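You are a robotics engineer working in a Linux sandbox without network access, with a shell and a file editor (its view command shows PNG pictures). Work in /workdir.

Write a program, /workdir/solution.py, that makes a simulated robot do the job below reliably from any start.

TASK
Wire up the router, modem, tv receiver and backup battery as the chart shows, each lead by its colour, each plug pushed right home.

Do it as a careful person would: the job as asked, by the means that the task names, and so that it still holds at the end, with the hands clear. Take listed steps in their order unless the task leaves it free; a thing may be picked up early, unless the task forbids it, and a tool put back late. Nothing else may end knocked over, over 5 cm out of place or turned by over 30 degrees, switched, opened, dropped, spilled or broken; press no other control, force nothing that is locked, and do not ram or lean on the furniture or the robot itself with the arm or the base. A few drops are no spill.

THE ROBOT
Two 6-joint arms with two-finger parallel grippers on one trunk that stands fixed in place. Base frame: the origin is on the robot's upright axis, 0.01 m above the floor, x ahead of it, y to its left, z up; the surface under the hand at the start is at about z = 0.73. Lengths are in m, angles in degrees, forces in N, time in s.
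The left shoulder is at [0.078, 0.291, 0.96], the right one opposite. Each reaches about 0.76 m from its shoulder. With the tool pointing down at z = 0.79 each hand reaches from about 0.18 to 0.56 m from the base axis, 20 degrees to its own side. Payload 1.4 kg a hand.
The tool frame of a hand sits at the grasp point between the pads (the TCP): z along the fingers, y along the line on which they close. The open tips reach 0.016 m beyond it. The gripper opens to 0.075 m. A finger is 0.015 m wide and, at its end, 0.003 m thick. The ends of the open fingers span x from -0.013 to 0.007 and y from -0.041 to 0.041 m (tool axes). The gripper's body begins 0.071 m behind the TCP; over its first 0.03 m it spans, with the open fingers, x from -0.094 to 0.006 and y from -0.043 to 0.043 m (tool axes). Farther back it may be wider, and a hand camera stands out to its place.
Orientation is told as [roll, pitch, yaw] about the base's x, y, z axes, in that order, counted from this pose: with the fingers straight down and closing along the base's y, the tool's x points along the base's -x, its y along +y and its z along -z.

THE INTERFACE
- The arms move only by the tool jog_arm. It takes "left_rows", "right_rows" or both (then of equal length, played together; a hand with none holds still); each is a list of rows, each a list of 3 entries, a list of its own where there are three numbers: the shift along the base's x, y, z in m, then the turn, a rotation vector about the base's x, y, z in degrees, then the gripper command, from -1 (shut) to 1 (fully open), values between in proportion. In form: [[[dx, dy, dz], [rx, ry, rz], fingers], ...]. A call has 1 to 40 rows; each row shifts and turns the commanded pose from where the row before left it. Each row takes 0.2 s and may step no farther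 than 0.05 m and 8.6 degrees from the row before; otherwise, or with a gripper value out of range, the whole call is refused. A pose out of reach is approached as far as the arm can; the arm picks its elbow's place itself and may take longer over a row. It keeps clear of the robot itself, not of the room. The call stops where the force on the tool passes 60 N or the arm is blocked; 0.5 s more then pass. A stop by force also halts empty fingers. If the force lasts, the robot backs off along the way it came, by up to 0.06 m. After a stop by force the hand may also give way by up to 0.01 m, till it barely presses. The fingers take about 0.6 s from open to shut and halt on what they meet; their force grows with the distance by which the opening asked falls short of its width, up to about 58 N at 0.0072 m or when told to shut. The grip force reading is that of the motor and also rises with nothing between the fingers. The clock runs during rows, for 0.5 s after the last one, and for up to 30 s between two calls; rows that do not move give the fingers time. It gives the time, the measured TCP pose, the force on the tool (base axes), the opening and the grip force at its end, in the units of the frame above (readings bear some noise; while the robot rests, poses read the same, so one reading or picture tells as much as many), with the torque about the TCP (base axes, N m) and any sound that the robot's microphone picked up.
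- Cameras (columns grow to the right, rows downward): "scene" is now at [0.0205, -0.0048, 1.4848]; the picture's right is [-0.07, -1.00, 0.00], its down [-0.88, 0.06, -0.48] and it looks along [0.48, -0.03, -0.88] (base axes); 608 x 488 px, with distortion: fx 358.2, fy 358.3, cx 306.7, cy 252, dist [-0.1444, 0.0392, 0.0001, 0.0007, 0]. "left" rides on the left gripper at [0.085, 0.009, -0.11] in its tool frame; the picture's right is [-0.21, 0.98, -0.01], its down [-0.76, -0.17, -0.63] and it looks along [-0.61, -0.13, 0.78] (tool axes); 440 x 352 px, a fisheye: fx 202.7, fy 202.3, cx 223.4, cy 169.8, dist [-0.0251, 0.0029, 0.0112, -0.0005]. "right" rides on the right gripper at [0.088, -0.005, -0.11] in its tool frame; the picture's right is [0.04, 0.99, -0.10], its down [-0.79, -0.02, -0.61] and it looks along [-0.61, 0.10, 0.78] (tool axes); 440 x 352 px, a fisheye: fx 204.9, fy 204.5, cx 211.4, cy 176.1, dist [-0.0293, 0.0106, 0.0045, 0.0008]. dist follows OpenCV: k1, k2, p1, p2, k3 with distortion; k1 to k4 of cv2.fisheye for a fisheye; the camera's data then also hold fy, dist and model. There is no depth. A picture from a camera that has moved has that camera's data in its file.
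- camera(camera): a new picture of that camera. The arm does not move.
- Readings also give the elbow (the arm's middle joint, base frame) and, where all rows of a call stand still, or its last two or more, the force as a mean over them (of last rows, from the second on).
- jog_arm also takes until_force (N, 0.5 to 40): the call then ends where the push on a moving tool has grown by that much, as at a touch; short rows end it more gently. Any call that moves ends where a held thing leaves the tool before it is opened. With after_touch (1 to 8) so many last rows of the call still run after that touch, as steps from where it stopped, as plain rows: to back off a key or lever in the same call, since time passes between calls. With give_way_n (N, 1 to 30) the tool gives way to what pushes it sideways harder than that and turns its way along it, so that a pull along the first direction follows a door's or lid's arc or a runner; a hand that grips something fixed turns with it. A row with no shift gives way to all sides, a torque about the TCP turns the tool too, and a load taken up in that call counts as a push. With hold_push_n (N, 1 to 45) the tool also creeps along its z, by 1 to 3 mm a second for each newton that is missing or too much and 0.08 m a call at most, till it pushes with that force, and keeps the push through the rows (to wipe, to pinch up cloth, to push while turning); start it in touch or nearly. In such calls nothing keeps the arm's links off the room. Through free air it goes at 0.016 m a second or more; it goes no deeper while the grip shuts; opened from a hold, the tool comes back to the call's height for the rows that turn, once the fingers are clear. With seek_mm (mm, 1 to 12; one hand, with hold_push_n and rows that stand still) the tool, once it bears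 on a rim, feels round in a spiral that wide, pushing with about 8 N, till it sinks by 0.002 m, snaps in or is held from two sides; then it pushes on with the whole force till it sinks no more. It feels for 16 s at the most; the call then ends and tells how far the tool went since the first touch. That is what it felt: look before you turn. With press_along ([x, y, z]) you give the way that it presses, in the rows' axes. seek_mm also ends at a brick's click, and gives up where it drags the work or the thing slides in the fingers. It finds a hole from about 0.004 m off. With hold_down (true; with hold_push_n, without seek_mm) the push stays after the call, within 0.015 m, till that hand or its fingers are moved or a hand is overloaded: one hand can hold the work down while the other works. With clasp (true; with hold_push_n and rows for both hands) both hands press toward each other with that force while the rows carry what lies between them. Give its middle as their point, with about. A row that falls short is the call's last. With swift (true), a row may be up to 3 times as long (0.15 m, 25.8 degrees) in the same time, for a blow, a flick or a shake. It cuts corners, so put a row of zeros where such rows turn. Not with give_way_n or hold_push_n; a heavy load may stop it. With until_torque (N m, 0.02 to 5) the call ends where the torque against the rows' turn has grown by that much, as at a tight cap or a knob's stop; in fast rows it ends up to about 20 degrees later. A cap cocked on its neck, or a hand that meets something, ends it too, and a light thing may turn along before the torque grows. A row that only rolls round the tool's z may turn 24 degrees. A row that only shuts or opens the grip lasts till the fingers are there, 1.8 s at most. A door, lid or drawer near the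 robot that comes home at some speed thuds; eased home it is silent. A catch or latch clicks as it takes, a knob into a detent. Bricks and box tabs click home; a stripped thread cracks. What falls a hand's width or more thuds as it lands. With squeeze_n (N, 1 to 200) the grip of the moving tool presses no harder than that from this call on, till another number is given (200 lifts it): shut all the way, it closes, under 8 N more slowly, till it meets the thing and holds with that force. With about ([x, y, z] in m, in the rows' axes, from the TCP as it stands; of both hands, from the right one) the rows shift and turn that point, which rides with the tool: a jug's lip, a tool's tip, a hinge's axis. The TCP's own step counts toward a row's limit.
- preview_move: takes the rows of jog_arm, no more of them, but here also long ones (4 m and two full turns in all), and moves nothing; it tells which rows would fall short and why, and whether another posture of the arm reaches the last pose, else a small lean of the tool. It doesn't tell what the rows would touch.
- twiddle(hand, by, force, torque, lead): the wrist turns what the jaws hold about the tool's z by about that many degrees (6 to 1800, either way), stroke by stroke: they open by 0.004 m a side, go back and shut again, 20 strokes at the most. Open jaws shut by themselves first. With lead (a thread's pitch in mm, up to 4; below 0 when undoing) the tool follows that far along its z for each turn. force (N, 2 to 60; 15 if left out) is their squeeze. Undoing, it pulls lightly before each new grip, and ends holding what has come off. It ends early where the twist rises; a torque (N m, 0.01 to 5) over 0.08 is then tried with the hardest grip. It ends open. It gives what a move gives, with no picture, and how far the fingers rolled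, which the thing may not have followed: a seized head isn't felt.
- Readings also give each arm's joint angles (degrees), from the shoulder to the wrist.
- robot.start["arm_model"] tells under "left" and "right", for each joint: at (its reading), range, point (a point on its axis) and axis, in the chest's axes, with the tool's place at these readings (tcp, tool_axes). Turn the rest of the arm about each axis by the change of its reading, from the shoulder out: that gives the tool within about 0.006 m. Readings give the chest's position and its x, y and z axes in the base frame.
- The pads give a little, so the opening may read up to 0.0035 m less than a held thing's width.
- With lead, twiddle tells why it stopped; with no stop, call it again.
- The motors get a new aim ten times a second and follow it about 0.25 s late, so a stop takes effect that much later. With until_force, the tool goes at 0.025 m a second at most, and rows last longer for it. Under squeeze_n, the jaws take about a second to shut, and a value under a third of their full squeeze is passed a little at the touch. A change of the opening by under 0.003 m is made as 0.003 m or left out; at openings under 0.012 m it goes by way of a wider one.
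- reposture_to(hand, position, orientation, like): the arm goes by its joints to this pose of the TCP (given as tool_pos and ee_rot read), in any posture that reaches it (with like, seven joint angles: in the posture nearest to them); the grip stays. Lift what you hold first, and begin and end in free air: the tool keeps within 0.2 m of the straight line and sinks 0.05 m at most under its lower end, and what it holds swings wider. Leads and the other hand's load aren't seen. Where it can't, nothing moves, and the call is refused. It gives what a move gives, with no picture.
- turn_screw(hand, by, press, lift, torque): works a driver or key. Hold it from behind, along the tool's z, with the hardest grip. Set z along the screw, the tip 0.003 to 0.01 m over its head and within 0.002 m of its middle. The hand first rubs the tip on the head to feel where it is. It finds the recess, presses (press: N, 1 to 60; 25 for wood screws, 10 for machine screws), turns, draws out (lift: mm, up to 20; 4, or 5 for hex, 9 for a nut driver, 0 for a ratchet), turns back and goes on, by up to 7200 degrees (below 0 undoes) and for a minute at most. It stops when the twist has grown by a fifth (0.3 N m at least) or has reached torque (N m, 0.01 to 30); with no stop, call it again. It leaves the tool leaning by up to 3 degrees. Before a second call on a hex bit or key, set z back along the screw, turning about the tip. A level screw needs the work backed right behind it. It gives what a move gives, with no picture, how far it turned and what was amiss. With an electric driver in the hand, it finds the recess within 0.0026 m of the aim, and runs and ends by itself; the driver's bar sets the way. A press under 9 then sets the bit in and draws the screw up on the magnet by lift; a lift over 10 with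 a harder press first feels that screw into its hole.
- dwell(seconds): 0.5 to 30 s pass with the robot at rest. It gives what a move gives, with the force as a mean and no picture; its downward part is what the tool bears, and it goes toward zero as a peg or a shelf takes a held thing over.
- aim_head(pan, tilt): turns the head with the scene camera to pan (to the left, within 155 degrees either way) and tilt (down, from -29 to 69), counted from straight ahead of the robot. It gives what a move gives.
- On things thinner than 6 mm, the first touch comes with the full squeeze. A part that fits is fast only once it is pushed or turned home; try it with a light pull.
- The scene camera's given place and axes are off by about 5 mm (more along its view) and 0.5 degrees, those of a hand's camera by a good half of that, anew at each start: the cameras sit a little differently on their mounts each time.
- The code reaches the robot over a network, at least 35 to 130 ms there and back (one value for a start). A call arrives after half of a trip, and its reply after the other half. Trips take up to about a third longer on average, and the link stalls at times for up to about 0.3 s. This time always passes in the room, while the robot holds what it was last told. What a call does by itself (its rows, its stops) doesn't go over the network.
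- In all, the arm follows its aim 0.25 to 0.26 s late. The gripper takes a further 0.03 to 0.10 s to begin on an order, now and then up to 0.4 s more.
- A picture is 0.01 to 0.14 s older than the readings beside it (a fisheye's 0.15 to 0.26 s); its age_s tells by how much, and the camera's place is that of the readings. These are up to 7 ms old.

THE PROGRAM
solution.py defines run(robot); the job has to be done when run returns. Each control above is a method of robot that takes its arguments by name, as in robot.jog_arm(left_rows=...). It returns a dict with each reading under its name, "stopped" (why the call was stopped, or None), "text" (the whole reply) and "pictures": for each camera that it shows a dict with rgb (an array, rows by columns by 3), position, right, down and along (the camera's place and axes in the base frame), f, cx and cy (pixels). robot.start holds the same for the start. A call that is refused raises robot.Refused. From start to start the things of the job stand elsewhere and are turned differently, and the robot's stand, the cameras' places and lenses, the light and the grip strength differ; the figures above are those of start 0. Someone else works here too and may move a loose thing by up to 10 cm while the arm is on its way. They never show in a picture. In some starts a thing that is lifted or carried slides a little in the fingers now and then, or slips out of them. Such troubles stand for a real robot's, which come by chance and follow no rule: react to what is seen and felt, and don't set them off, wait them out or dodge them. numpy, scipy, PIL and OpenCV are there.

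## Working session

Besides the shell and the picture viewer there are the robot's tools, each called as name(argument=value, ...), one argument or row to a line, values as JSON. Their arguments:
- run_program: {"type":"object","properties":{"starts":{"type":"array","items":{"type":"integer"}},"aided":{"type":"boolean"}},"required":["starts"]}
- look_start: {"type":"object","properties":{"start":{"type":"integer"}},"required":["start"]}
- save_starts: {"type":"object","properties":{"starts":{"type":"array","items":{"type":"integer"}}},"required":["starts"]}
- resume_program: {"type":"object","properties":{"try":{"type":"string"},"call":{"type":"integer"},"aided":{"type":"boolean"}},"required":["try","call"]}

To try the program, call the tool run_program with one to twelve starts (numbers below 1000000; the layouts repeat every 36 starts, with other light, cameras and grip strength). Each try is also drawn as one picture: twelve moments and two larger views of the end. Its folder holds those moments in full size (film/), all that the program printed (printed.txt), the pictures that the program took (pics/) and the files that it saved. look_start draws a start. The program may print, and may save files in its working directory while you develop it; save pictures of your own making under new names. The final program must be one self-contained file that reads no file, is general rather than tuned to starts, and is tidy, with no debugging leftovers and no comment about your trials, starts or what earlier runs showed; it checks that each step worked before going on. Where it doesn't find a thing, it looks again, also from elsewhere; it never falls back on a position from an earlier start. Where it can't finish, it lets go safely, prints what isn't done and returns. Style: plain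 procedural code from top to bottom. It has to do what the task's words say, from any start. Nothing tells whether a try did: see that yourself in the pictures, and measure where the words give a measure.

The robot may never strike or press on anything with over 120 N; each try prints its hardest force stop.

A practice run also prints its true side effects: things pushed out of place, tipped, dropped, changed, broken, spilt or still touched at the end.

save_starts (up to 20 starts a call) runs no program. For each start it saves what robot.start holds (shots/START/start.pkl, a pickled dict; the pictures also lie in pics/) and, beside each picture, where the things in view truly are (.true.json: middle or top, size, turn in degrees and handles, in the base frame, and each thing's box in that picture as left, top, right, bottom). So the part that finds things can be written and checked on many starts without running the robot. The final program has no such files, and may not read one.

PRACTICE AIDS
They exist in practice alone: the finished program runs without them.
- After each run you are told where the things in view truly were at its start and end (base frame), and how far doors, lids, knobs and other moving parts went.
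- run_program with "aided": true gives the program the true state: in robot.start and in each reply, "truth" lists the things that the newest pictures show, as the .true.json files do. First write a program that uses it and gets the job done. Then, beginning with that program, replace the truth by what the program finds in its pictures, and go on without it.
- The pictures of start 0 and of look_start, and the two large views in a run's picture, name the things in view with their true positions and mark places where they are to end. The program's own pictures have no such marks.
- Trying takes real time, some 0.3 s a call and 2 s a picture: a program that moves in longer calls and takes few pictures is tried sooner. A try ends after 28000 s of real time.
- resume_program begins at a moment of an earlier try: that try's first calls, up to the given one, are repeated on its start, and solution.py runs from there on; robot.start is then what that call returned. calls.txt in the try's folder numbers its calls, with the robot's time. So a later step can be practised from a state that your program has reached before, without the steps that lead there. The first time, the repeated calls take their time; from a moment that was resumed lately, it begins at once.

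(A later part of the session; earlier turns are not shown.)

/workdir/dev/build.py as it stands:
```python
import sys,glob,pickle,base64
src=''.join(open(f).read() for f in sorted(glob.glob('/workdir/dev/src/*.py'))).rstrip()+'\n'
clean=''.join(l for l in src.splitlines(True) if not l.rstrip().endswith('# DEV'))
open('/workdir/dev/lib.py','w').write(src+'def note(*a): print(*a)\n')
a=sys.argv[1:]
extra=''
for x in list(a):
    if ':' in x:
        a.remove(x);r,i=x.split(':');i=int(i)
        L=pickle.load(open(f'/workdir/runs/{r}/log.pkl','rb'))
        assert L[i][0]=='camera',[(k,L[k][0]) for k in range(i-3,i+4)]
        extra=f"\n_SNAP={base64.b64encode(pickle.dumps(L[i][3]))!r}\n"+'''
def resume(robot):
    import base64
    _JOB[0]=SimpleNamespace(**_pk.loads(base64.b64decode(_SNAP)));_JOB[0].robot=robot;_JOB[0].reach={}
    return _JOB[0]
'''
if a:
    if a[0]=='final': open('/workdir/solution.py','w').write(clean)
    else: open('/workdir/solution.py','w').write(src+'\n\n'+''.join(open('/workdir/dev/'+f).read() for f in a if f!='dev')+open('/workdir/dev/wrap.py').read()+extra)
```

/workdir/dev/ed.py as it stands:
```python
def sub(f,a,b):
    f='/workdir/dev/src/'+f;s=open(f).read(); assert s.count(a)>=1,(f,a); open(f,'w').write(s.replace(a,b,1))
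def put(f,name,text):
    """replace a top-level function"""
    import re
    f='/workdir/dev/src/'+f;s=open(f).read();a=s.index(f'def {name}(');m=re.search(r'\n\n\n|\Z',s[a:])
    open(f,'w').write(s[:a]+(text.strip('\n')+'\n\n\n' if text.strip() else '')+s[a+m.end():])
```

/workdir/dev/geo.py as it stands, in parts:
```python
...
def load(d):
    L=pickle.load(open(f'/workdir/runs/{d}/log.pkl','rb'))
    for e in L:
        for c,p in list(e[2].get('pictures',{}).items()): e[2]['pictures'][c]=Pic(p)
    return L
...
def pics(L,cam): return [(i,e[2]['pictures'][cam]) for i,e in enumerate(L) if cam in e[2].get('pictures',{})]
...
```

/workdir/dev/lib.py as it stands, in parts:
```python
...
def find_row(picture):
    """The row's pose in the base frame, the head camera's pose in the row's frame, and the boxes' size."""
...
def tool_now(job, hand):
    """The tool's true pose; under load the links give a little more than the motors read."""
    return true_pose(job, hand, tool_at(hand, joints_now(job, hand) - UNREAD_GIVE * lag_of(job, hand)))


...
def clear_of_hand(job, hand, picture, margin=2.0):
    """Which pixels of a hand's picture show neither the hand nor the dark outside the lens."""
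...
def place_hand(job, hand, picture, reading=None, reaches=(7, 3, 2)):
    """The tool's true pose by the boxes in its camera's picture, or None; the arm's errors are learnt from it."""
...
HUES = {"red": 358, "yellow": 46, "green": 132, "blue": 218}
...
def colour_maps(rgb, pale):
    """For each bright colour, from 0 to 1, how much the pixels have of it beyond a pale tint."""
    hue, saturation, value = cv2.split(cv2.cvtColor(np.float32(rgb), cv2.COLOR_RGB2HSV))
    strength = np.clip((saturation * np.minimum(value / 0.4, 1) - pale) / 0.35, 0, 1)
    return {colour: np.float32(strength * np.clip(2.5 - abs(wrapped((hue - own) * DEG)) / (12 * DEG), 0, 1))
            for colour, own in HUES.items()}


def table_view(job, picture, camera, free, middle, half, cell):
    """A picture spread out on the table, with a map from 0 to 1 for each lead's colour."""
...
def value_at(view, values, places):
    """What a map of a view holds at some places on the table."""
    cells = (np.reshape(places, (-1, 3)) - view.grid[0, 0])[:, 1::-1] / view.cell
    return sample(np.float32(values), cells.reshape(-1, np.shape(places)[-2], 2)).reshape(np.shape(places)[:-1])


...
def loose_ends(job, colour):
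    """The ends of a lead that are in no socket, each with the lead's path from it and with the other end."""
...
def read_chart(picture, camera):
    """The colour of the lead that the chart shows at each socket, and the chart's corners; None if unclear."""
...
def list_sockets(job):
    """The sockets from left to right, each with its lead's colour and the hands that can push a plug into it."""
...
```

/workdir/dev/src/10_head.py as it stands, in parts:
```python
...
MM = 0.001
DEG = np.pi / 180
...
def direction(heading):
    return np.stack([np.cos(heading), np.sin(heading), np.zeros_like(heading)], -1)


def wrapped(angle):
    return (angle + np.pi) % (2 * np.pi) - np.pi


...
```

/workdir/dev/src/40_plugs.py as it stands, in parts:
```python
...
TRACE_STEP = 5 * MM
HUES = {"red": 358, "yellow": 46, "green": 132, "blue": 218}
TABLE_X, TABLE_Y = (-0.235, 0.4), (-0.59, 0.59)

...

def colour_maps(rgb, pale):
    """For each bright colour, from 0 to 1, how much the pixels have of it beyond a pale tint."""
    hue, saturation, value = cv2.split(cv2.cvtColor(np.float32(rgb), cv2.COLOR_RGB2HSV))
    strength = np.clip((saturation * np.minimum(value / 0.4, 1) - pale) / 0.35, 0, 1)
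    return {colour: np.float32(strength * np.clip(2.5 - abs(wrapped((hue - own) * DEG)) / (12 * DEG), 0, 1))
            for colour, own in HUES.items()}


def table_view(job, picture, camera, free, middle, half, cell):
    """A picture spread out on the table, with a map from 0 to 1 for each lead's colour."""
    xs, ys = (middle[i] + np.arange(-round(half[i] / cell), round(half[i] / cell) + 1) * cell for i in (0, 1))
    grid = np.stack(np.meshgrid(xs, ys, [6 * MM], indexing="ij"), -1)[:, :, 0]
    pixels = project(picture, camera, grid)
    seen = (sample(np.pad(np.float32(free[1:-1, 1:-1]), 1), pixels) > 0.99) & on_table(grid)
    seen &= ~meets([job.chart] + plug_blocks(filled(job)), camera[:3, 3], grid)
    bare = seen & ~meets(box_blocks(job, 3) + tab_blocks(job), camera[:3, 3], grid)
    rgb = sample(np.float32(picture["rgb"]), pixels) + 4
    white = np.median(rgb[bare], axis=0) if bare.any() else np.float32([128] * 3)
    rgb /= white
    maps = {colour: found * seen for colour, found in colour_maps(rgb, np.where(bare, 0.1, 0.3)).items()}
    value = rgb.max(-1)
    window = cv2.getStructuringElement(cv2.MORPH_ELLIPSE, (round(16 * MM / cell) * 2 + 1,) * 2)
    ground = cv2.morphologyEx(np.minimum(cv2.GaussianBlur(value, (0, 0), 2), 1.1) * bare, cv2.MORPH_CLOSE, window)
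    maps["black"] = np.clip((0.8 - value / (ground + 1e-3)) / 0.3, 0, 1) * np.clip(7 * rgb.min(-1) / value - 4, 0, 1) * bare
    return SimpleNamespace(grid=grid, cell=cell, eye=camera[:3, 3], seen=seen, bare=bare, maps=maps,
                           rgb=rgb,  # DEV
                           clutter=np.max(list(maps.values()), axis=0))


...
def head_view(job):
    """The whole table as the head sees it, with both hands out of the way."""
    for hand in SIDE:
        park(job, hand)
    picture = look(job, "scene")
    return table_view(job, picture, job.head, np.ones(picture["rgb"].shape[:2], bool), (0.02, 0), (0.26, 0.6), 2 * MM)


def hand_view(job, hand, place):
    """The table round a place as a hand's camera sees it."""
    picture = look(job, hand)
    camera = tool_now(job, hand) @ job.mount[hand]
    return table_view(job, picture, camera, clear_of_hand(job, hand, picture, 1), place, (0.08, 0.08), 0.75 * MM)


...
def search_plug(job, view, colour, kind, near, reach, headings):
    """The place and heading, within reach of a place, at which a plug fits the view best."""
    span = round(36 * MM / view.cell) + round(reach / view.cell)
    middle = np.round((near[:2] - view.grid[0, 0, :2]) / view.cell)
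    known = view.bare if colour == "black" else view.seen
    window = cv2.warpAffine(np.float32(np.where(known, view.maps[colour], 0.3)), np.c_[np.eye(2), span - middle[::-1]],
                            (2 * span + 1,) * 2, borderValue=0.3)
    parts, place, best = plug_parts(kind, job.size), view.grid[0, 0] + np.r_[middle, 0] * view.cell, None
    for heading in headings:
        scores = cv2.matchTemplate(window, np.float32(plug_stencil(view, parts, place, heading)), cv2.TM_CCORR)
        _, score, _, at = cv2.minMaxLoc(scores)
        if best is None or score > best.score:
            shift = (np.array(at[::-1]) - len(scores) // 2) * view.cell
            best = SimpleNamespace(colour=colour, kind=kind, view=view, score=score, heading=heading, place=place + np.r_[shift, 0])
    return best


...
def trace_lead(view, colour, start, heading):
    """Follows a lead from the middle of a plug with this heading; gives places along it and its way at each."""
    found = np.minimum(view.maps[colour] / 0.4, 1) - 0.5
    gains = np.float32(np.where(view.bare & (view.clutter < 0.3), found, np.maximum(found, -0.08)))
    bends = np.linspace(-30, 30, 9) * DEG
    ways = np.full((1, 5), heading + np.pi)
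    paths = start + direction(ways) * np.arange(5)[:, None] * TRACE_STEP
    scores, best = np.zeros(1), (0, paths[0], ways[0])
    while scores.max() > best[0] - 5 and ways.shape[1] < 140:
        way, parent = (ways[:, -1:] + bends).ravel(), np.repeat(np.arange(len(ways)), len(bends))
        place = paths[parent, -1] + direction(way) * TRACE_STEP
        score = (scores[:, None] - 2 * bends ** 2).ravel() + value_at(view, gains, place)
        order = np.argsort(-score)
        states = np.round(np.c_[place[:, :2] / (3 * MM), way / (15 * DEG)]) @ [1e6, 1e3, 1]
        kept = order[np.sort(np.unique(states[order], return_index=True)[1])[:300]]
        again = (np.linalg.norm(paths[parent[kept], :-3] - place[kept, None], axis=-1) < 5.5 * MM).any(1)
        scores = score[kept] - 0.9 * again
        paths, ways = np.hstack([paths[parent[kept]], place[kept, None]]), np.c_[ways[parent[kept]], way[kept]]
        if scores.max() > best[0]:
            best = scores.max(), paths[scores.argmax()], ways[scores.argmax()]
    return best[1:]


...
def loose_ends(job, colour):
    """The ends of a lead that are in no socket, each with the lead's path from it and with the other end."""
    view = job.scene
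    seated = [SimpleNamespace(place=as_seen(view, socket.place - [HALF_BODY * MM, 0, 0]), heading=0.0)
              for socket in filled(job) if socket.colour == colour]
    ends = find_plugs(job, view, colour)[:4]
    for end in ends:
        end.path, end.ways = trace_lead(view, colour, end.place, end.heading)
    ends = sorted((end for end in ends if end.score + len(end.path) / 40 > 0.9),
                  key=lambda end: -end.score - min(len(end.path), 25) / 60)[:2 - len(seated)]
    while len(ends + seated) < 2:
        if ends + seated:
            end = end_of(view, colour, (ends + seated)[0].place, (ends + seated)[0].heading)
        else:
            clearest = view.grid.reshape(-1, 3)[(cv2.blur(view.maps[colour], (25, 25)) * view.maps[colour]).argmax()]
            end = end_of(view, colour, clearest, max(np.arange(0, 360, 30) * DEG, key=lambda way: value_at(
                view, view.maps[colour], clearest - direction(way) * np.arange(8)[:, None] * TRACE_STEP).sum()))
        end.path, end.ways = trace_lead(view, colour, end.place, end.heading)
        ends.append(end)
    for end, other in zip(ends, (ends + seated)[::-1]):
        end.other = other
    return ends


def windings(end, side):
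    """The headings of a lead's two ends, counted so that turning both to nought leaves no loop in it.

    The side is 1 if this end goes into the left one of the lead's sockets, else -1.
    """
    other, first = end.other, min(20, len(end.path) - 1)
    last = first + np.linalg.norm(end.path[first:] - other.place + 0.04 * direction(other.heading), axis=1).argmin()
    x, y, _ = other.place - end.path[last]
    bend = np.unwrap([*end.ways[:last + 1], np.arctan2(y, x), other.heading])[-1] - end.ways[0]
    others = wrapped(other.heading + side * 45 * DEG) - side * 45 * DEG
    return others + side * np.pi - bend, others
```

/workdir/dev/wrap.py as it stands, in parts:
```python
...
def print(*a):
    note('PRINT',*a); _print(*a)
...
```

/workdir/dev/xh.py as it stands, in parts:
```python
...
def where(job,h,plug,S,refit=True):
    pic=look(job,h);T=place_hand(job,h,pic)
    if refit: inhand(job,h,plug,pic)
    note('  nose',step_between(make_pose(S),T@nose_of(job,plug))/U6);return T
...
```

View /tmp/m.png

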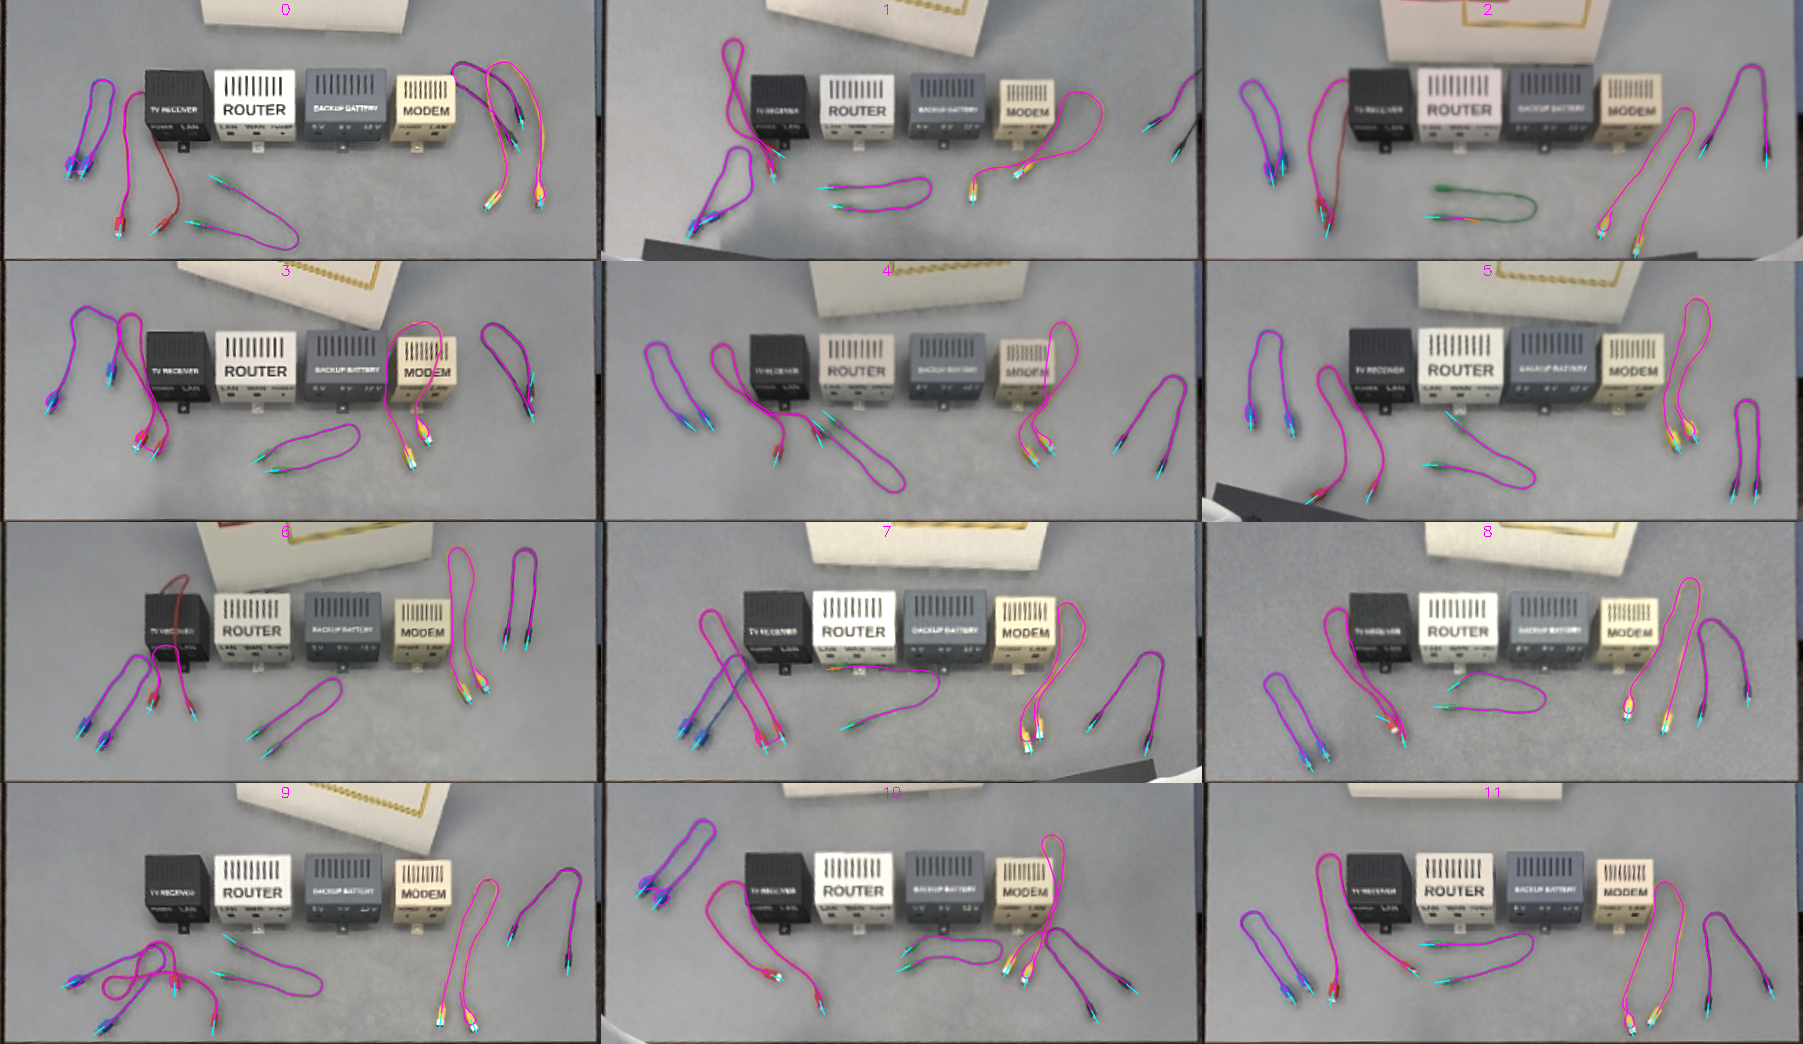

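```bash
cd /workdir/dev; export OMP_NUM_THREADS=1; cat > a.py <<'E'
from lib import *
from geo import *
import glob
np.set_printoptions(precision=2)
for s in range(12):
    L=load(f'004_start{s}');i,pic=pics(L,'scene')[1]
    job=SimpleNamespace(errors=np.zeros(22),reach={})
    job.row,job.head,job.size=find_row(pic);c=read_chart(pic,job.head)
    job.colours, job.chart = c[0], np.array([c[1].min(0) - 0.01, c[1].max(0) + 0.01])
    job.sockets=list_sockets(job)
    pickle.dump((job,dict(pic,rgb=pic['rgb'])),open(f'/tmp/parked{s}.pkl','wb'))
    v=job.scene=table_view(job,pic,job.head,np.ones(pic['rgb'].shape[:2],bool),[0.02,0],[.26,.6],.002)
    m=colour_maps(v.rgb,0);txt=''
    for c in HUES:
        e=max(loose_ends(job,c),key=lambda e:len(e.path));on=value_at(v,cv2.dilate(m[c],np.ones((3,3))),e.path[6:-4])*.35
        far=v.bare&(cv2.dilate(np.float32(v.maps[c]),np.ones((15,15)))<.15)
        txt+=f" {c[0]} on {np.percentile(on,15):.2f} {np.median(on):.2f} off {np.percentile(m[c][far],99.5)*.35:.2f} |"
    print(s,txt)
E
python3 a.py
```

```text
0  r on 0.35 0.35 off 0.02 | y on 0.35 0.35 off 0.03 | g on 0.34 0.35 off 0.01 | b on 0.35 0.35 off 0.04 |
1  r on 0.26 0.31 off 0.03 | y on 0.29 0.32 off 0.03 | g on 0.17 0.19 off 0.02 | b on 0.24 0.26 off 0.05 |
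2  r on 0.23 0.25 off 0.03 | y on 0.30 0.32 off 0.03 | g on 0.17 0.18 off 0.01 | b on 0.24 0.26 off 0.03 |
3  r on 0.29 0.35 off 0.02 | y on 0.12 0.35 off 0.04 | g on 0.23 0.26 off 0.01 | b on 0.30 0.35 off 0.04 |
4  r on 0.24 0.27 off 0.01 | y on 0.17 0.29 off 0.03 | g on 0.18 0.19 off 0.01 | b on 0.27 0.29 off 0.04 |
5  r on 0.27 0.30 off 0.02 | y on 0.27 0.29 off 0.03 | g on 0.18 0.20 off 0.01 | b on 0.26 0.28 off 0.07 |
6  r on 0.00 0.31 off 0.01 | y on 0.28 0.31 off 0.04 | g on 0.22 0.24 off 0.01 | b on 0.28 0.31 off 0.04 |
7  r on 0.28 0.34 off 0.02 | y on 0.32 0.35 off 0.05 | g on 0.20 0.22 off 0.02 | b on 0.17 0.31 off 0.04 |
8  r on 0.28 0.30 off 0.03 | y on 0.29 0.32 off 0.04 | g on 0.18 0.20 off 0.02 | b on 0.30 0.32 off 0.04 |
9  r on 0.35 0.35 off 0.02 | y on 0.32 0.34 off 0.05 | g on 0.19 0.21 off 0.01 | b on 0.18 0.29 off 0.04 |
10  r on 0.30 0.35 off 0.02 | y on 0.30 0.35 off 0.04 | g on 0.20 0.22 off 0.01 | b on 0.26 0.28 off 0.04 |
11  r on 0.32 0.35 off 0.04 | y on 0.35 0.35 off 0.03 | g on 0.26 0.28 off 0.01 | b on 0.35 0.35 off 0.03 |
```

```bash
cd /workdir/dev; export OMP_NUM_THREADS=1; cat > a.py <<'E'
from ed import *
sub('40_plugs.py','HUES = {"red": 358, "yellow": 46, "green": 132, "blue": 218}','HUES = {"red": 358, "yellow": 46, "green": 132, "blue": 218}\nFULL_TINTS = {"red": 0.39, "yellow": 0.39, "green": 0.28, "blue": 0.39}')
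put('40_plugs.py','colour_maps','''
def colour_maps(rgb, pale):
    """For each bright colour, from 0 to 1, how much the pixels have of it beyond a pale tint."""
    hue, saturation, value = cv2.split(cv2.cvtColor(np.float32(rgb), cv2.COLOR_RGB2HSV))
    tint = saturation * np.minimum(value / 0.4, 1) - pale
    return {colour: np.float32(np.clip(tint / FULL_TINTS[colour], 0, 1) * np.clip(2.5 - abs((hue - own + 180) % 360 - 180) / 12, 0, 1))
            for colour, own in HUES.items()}
''')
sub('40_plugs.py','np.where(bare, 0.1, 0.3)','np.where(bare, pale, 0.28)')
sub('40_plugs.py','middle, half, cell):\n    """A picture spread out on the table, with a map from 0 to 1 for each lead\'s colour."""','middle, half, cell, pale, shadow):\n    """A picture spread out on the table, with a map from 0 to 1 for each lead\'s colour; black is darker than a shadow."""')
sub('40_plugs.py','np.clip((0.8 - value / (ground + 1e-3)) / 0.3, 0, 1)','np.clip(2.7 - 2.7 * value / (shadow * ground + 1e-3), 0, 1)')
sub('40_plugs.py','(0.26, 0.6), 2 * MM)','(0.26, 0.6), 2 * MM, 0.06, 0.8)')
sub('40_plugs.py','''    camera = tool_now(job, hand) @ job.mount[hand]
    return table_view(job, picture, camera, clear_of_hand(job, hand, picture, 1), place, (0.08, 0.08), 0.75 * MM)''','''    place_hand(job, hand, picture)
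    camera = tool_now(job, hand) @ job.mount[hand]
    return table_view(job, picture, camera, clear_of_hand(job, hand, picture, 1), place, (0.08, 0.08), 0.75 * MM, 0.14, 0.55)''')
sub('40_plugs.py','''    found = np.minimum(view.maps[colour] / 0.4, 1) - 0.5
''','''    thin = cv2.blur(view.maps[colour], (7, 7)) < 0.5
    found = np.minimum(view.maps[colour] / 0.35 - 0.5, np.where(thin, 0.5, 0.15))
''')
sub('40_plugs.py','< 5.5 * MM).any(1)','< 6 * MM).any(1)')
put('40_plugs.py','windings','''
def windings(end, side):
    """The headings of a lead's two ends, counted so that turning both to nought leaves no loop in it.

    The side is 1 if this end goes into the left one of the lead's sockets, else -1. The strands of
    a lead that lies loose are taken to touch where they seem to cross.
    """
    other, first = end.other, min(20, len(end.path) - 1)
    tail = other.place - 0.03 * direction(other.heading)
    away = np.linalg.norm(end.path - tail, axis=1)
    by = end.path[:first + away[first:].argmin() - 2] if other.seated else end.path[[0, 4, 4 + away[4:].argmax()]]
    x, y, _ = np.diff([*by, tail, other.place], axis=0).T
    ways = np.unwrap(np.arctan2(y, x))
    others = wrapped(other.heading + side * 45 * DEG) - side * 45 * DEG
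    return others + side * np.pi - ways[-1] + ways[0], others
''')
sub('40_plugs.py','heading=0.0)','heading=0.0, seated=True)')
sub('40_plugs.py','end.other = other','end.other, end.seated = other, False')
E
python3 a.py; python3 build.py; sed -i '/L=load(f.004/,/job.sockets=list_sockets(job)/c\    job,pic=pickle.load(open(f"/tmp/parked{s}.pkl","rb"))' t2.py; sed -i 's/\[.26,.6\],.002)/[.26,.6],.002,.06,.8)/' t2.py; python3 t2.py 0 1 2 3 4 5 6 7 8 9 10 11 | sed -E 's/bla:/k/g; s/blu:/b/g; s/gre:/g/g; s/red:/r/g; s/yel:/y/g; s/0\.//g'; cat hv.py
```

```text
0  kr8 L79 -164(-146)l kr7 L80 214(196)r bn7 L136 160(155)r bn7 L140 -205(-200)l gr8 L86 77(60)l gr8 L86 60(77)r rf8 L58 173(131)r rr8 L137 -229(-187)l yn8 L130 142(189)r yn8 L129 -171(-218)l
1  kr7 L27 124(148)r kr8 L13 148(124)l bn8 L90 150(119)r bn7 L97 -241(-210)l gr8 L84 79(94)l gr8 L84 94(79)r rf8 L125 -168(-124)l rf8 L127 -124(-168)l yn8 L140 178(132)r yn7 L136 -228(-182)l
2  kr8 L79 -180(-209)l kr7 L81 151(180)r bn7 L93 191(182)r bn7 L98 -178(-169)l gr8 L86 90(88)l gr7 L85 88(90)r rf7 L67 -198(-175)l rf7 L58 185(162)r yn8 L140 -194(-199)l yn7 L140 161(166)r
3  kr8 L85 -158(-14)r kr7 L12 -14(-158)l bn8 L94 -193(-208)l bn8 L93 152(167)r gr8 L84 97(124)l gr8 L84 124(97)r rf8 L122 151(148)r rf8 L137 -212(-209)l yn8 L96 201(205)r yn7 L140 -155(-159)l
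4  kr8 L77 -202(-214)l kr8 L78 146(158)r bn8 L82 230(216)r bn7 L81 -144(-130)l gr7 L85 49(50)l gr7 L86 50(49)r rf8 L129 -155(-198)l rf7 L119 162(205)r yn7 L71 -141(-143)l yn7 L76 217(219)r
5  kr7 L79 166(173)r kr7 L81 -187(-194)l bn8 L93 -166(-178)l bn8 L92 182(194)r gr8 L87 83(47)l gr7 L86 47(83)r rf8 L121 126(155)r rr8 L134 155(126)l yn7 L140 207(209)r yn7 L140 -151(-153)l
6  kr8 L78 -189(-191)l kr8 L79 169(171)r bn7 L92 -216(-214)l bn7 L93 146(144)r gr8 L84 126(132)r gr8 L84 132(126)l rf8 L68 160(203)r rf8 L128 -157(-200)l yn8 L140 -146(-146)l yn8 L89 214(214)r
7  kr8 L78 144(166)r kr7 L79 -194(-216)l bn7 L36 142(140)r bn7 L92 -220(-218)l gr7 L86 112(97)l g?0 L86 97(112)r rf8 L140 203(205)r rf8 L134 -155(-157)l yn7 L140 -173(-160)l yn7 L140 200(187)r
8  kr7 L78 166(182)r kr7 L78 -178(-194)l bn8 L90 209(207)r bn8 L80 -153(-151)l gr7 L84 88(120)l gr7 L85 120(88)r rf8 L128 -160(-160)l rf6 L121 200(200)r yn8 L137 -195(-187)l yn7 L140 173(165)r
9  kr8 L79 -184(-202)l kr8 L79 158(176)r bn8 L99 127(113)l bn8 L94 113(127)r gr8 L86 74(57)l gr7 L85 57(74)r rr8 L120 171(182)r rf8 L120 -178(-189)l yn8 L140 173(205)r yn8 L140 -155(-187)l
10  kr8 L81 -153(-128)r kr8 L80 -128(-153)l bn7 L123 139(128)l bn7 L126 128(139)r gr8 L86 132(115)r gr7 L85 115(132)l rf8 L140 -162(-114)l rf8 L121 246(198)r yn7 L72 148(164)r yn7 L140 -196(-212)l
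11  kr8 L78 175(203)r kr7 L79 -157(-185)l bn8 L91 214(216)r bn8 L80 -144(-146)l gr8 L107 99(90)l gr8 L85 90(99)r rf8 L138 -193(-126)r rf8 L140 -126(-193)l yn8 L140 -211(-164)l yn7 L140 196(149)r
2.308048963546753
from lib import *
from geo import *
import sys,re
def spot_of(r,i):
    for l in open(f'/workdir/runs/{r}/out.txt'):
        if l.startswith(f'[{i} ') and ' see ' in l:
            return np.r_[np.array(re.findall(r'\[([^\]]*)\]',l)[1].split(),float)*MM,.006]
def view_of(L,r,i):
    job=jobat(L,i);h,pic=next(iter(L[i][2]['pictures'].items()))
    cam=tool_now(job,h)@job.mount[h];p=spot_of(r,i)
    return job,h,pic,cam,p,table_view(job,pic,cam,clear_of_hand(job,h,pic,1),p,(.08,.08),.00075)
if __name__=='__main__':
    ims=[]
    for a in sys.argv[1:]:
        if '_' in a: r=a;L=load(r);continue
        i=int(a);job,h,pic,cam,p,v=view_of(L,r,i)
        c=project(pic,cam,p);n=len(v.rgb)
        raw=cv2.warpAffine(pic['rgb'],np.array([[-1.5,0,n/2+1.5*c[0]],[0,-1.5,n/2+1.5*c[1]]]),(n,n),flags=cv2.INTER_CUBIC)
        cv2.putText(raw,a,(3,14),0,.5,(255,0,255))
        m=np.dstack([v.clutter,np.max([x for k,x in v.maps.items() if k!='black'],0),np.maximum(v.maps['black'],0.25*~v.bare)])
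        ims.append(np.vstack([raw,np.uint8(np.clip(v.rgb*140,0,255))[::-1,::-1],np.uint8(m*255)[::-1,::-1]]))
    n=min(8,len(ims));ims+=[ims[0]*0]*(-len(ims)%n)
    save('/tmp/m.png',np.vstack([np.hstack(ims[i:i+n]) for i in range(0,len(ims),n)]))
```

```bash
cd /workdir/dev; export OMP_NUM_THREADS=1; cat > a.py <<'E'
from ed import *
sub('40_plugs.py','''    thin = cv2.blur(view.maps[colour], (7, 7)) < 0.5
    found = np.minimum(view.maps[colour] / 0.35 - 0.5, np.where(thin, 0.5, 0.15))
''','''    lead = cv2.GaussianBlur(view.maps[colour], (0, 0), 0.8)
    crest = np.clip(3 * lead / (cv2.dilate(lead, np.ones((3, 3))) + 0.01) - 1.5, 0, 1)
    found = np.minimum(lead / 0.3, np.where(cv2.blur(lead, (7, 7)) < 0.55, 1, 0.65)) * crest - 0.5
''')
sub('40_plugs.py','view.bare & (view.clutter < 0.3), found','view.bare & (view.clutter < lead + 0.25), found')
sub('40_plugs.py','len(end.path) / 40 > 0.9','len(end.path) / 40 > 1.15')
sub('40_plugs.py','np.where(known, view.maps[colour], 0.3)','np.where(known, view.maps[colour] ** 1.4, 0.3)')
E
python3 a.py; python3 build.py; python3 t2.py 0 1 2 3 4 5 6 7 8 9 10 11 | sed -E 's/bla:/k/g; s/blu:/b/g; s/gre:/g/g; s/red:/r/g; s/yel:/y/g; s/0\.//g; s/\([^)]*\)//g'; sed -i 's/(.08,.08),.00075)/(.08,.08),.00075,.14,.55)/' hv.py;  python3 hv.py 016_start0 258 270 286 293 161 163 182 184 016_start4 588 773 2>&1 | tail -3; grep -h ' see ' ../runs/016_start0/out.txt | sed -n 1,30p | cut -d' ' -f1 | tr '\n' ' '
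```

```text
0  kr8 L79 -164l kr7 L79 214r bn8 L86 160r bn7 L82 -205l gr8 L85 75l gr8 L85 60r rf9 L58 173r rr8 L120 -229l yn8 L124 -171l yn8 L125 142r
1  kr7 L25 122l k?0 L24 -33r bn8 L81 150r bn7 L80 -241l gr8 L83 79l gr8 L83 94r rf8 L106 -164l rf8 L100 -124l yn8 L122 178r yn7 L122 -236l
2  kr7 L78 -180l kr7 L79 149r bn8 L81 193r bn8 L82 -178l gr8 L84 88l gr7 L84 88r rr7 L119 -198l rf7 L58 189r yn8 L123 -194l yn8 L124 160r
3  kr7 L78 200r k?0 L78 -165l bn8 L81 -193l bn8 L80 149r gr8 L83 95l gr8 L83 124r rf8 L119 151r rr8 L88 -211l yn8 L119 200r yn8 L119 -155l
4  kr8 L77 -202l kr8 L78 144r bn8 L78 230r bn8 L79 -144l gr7 L85 50r gr7 L84 49l rf7 L119 156r rr7 L88 -151l yn7 L74 217r yn7 L122 -141l
5  kr7 L79 166r kr7 L80 -187l bn8 L81 -166l bn8 L80 182r gr8 L85 87l gr8 L85 47r rf8 L121 124r rr8 L121 155l yn8 L124 207r yn8 L124 -151l
6  kr8 L77 169r kr8 L78 -189l bn7 L81 146r bn7 L80 -216l gr8 L83 126r gr8 L83 132l rf8 L121 160r rr8 L114 -157l yn8 L122 -146l yn8 L122 209r
7  kr8 L79 142r kr7 L78 -194l bn8 L61 150r bn8 L62 -216l gr7 L85 112l g?0 L85 94r rf8 L120 203r rr8 L120 -155l yn8 L124 -173l yn7 L123 200r
8  kr7 L77 164r kr6 L79 -178l bn8 L80 209r bn8 L80 -149l gr7 L83 88l gr7 L83 120r rr8 L121 -164l r?0 L120 219r yn8 L122 -194l yn8 L123 171r
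9  kr8 L78 -184l kr8 L78 157r bn8 L81 127l bn8 L82 113r gr8 L85 74l gr8 L84 57r rr8 L120 171r rf8 L120 -177l yn8 L123 173r yn8 L123 -155l
10  kr8 L79 -153r kr7 L80 -128l bn7 L80 -221l bn7 L80 139r gr8 L83 132r gr8 L83 113l rf8 L58 246r rf8 L119 -160l yn8 L70 153r yn7 L122 -198l
11  kr8 L78 175r kr7 L79 -157l bn8 L78 214r bn8 L79 -144l gr8 L84 99l gr8 L84 90r rf8 L119 -193r rf8 L120 -126l yn8 L122 -208l yn8 L122 196r
2.109074592590332
    job=jobat(L,i);h,pic=next(iter(L[i][2]['pictures'].items()))
                         ~~~~^^^^^^^^^^^^^^^^^^^^^^^^^^^^^^^^^^^
StopIteration
[32 [34 [42 [44 [49 [51 [58 [60 [83 [85 [139 [141 [160 [162 [181 [183 [191 [193 [248 [250 [258 [260 [268 [270 [279 [284 [286 [293 [295 [303 
```

```bash
cd /workdir/dev; export OMP_NUM_THREADS=1; python3 hv.py 016_start0 258 270 286 162 183 34 016_start4 588 773 2>&1 | tail -3
```

```text
(no output)
```

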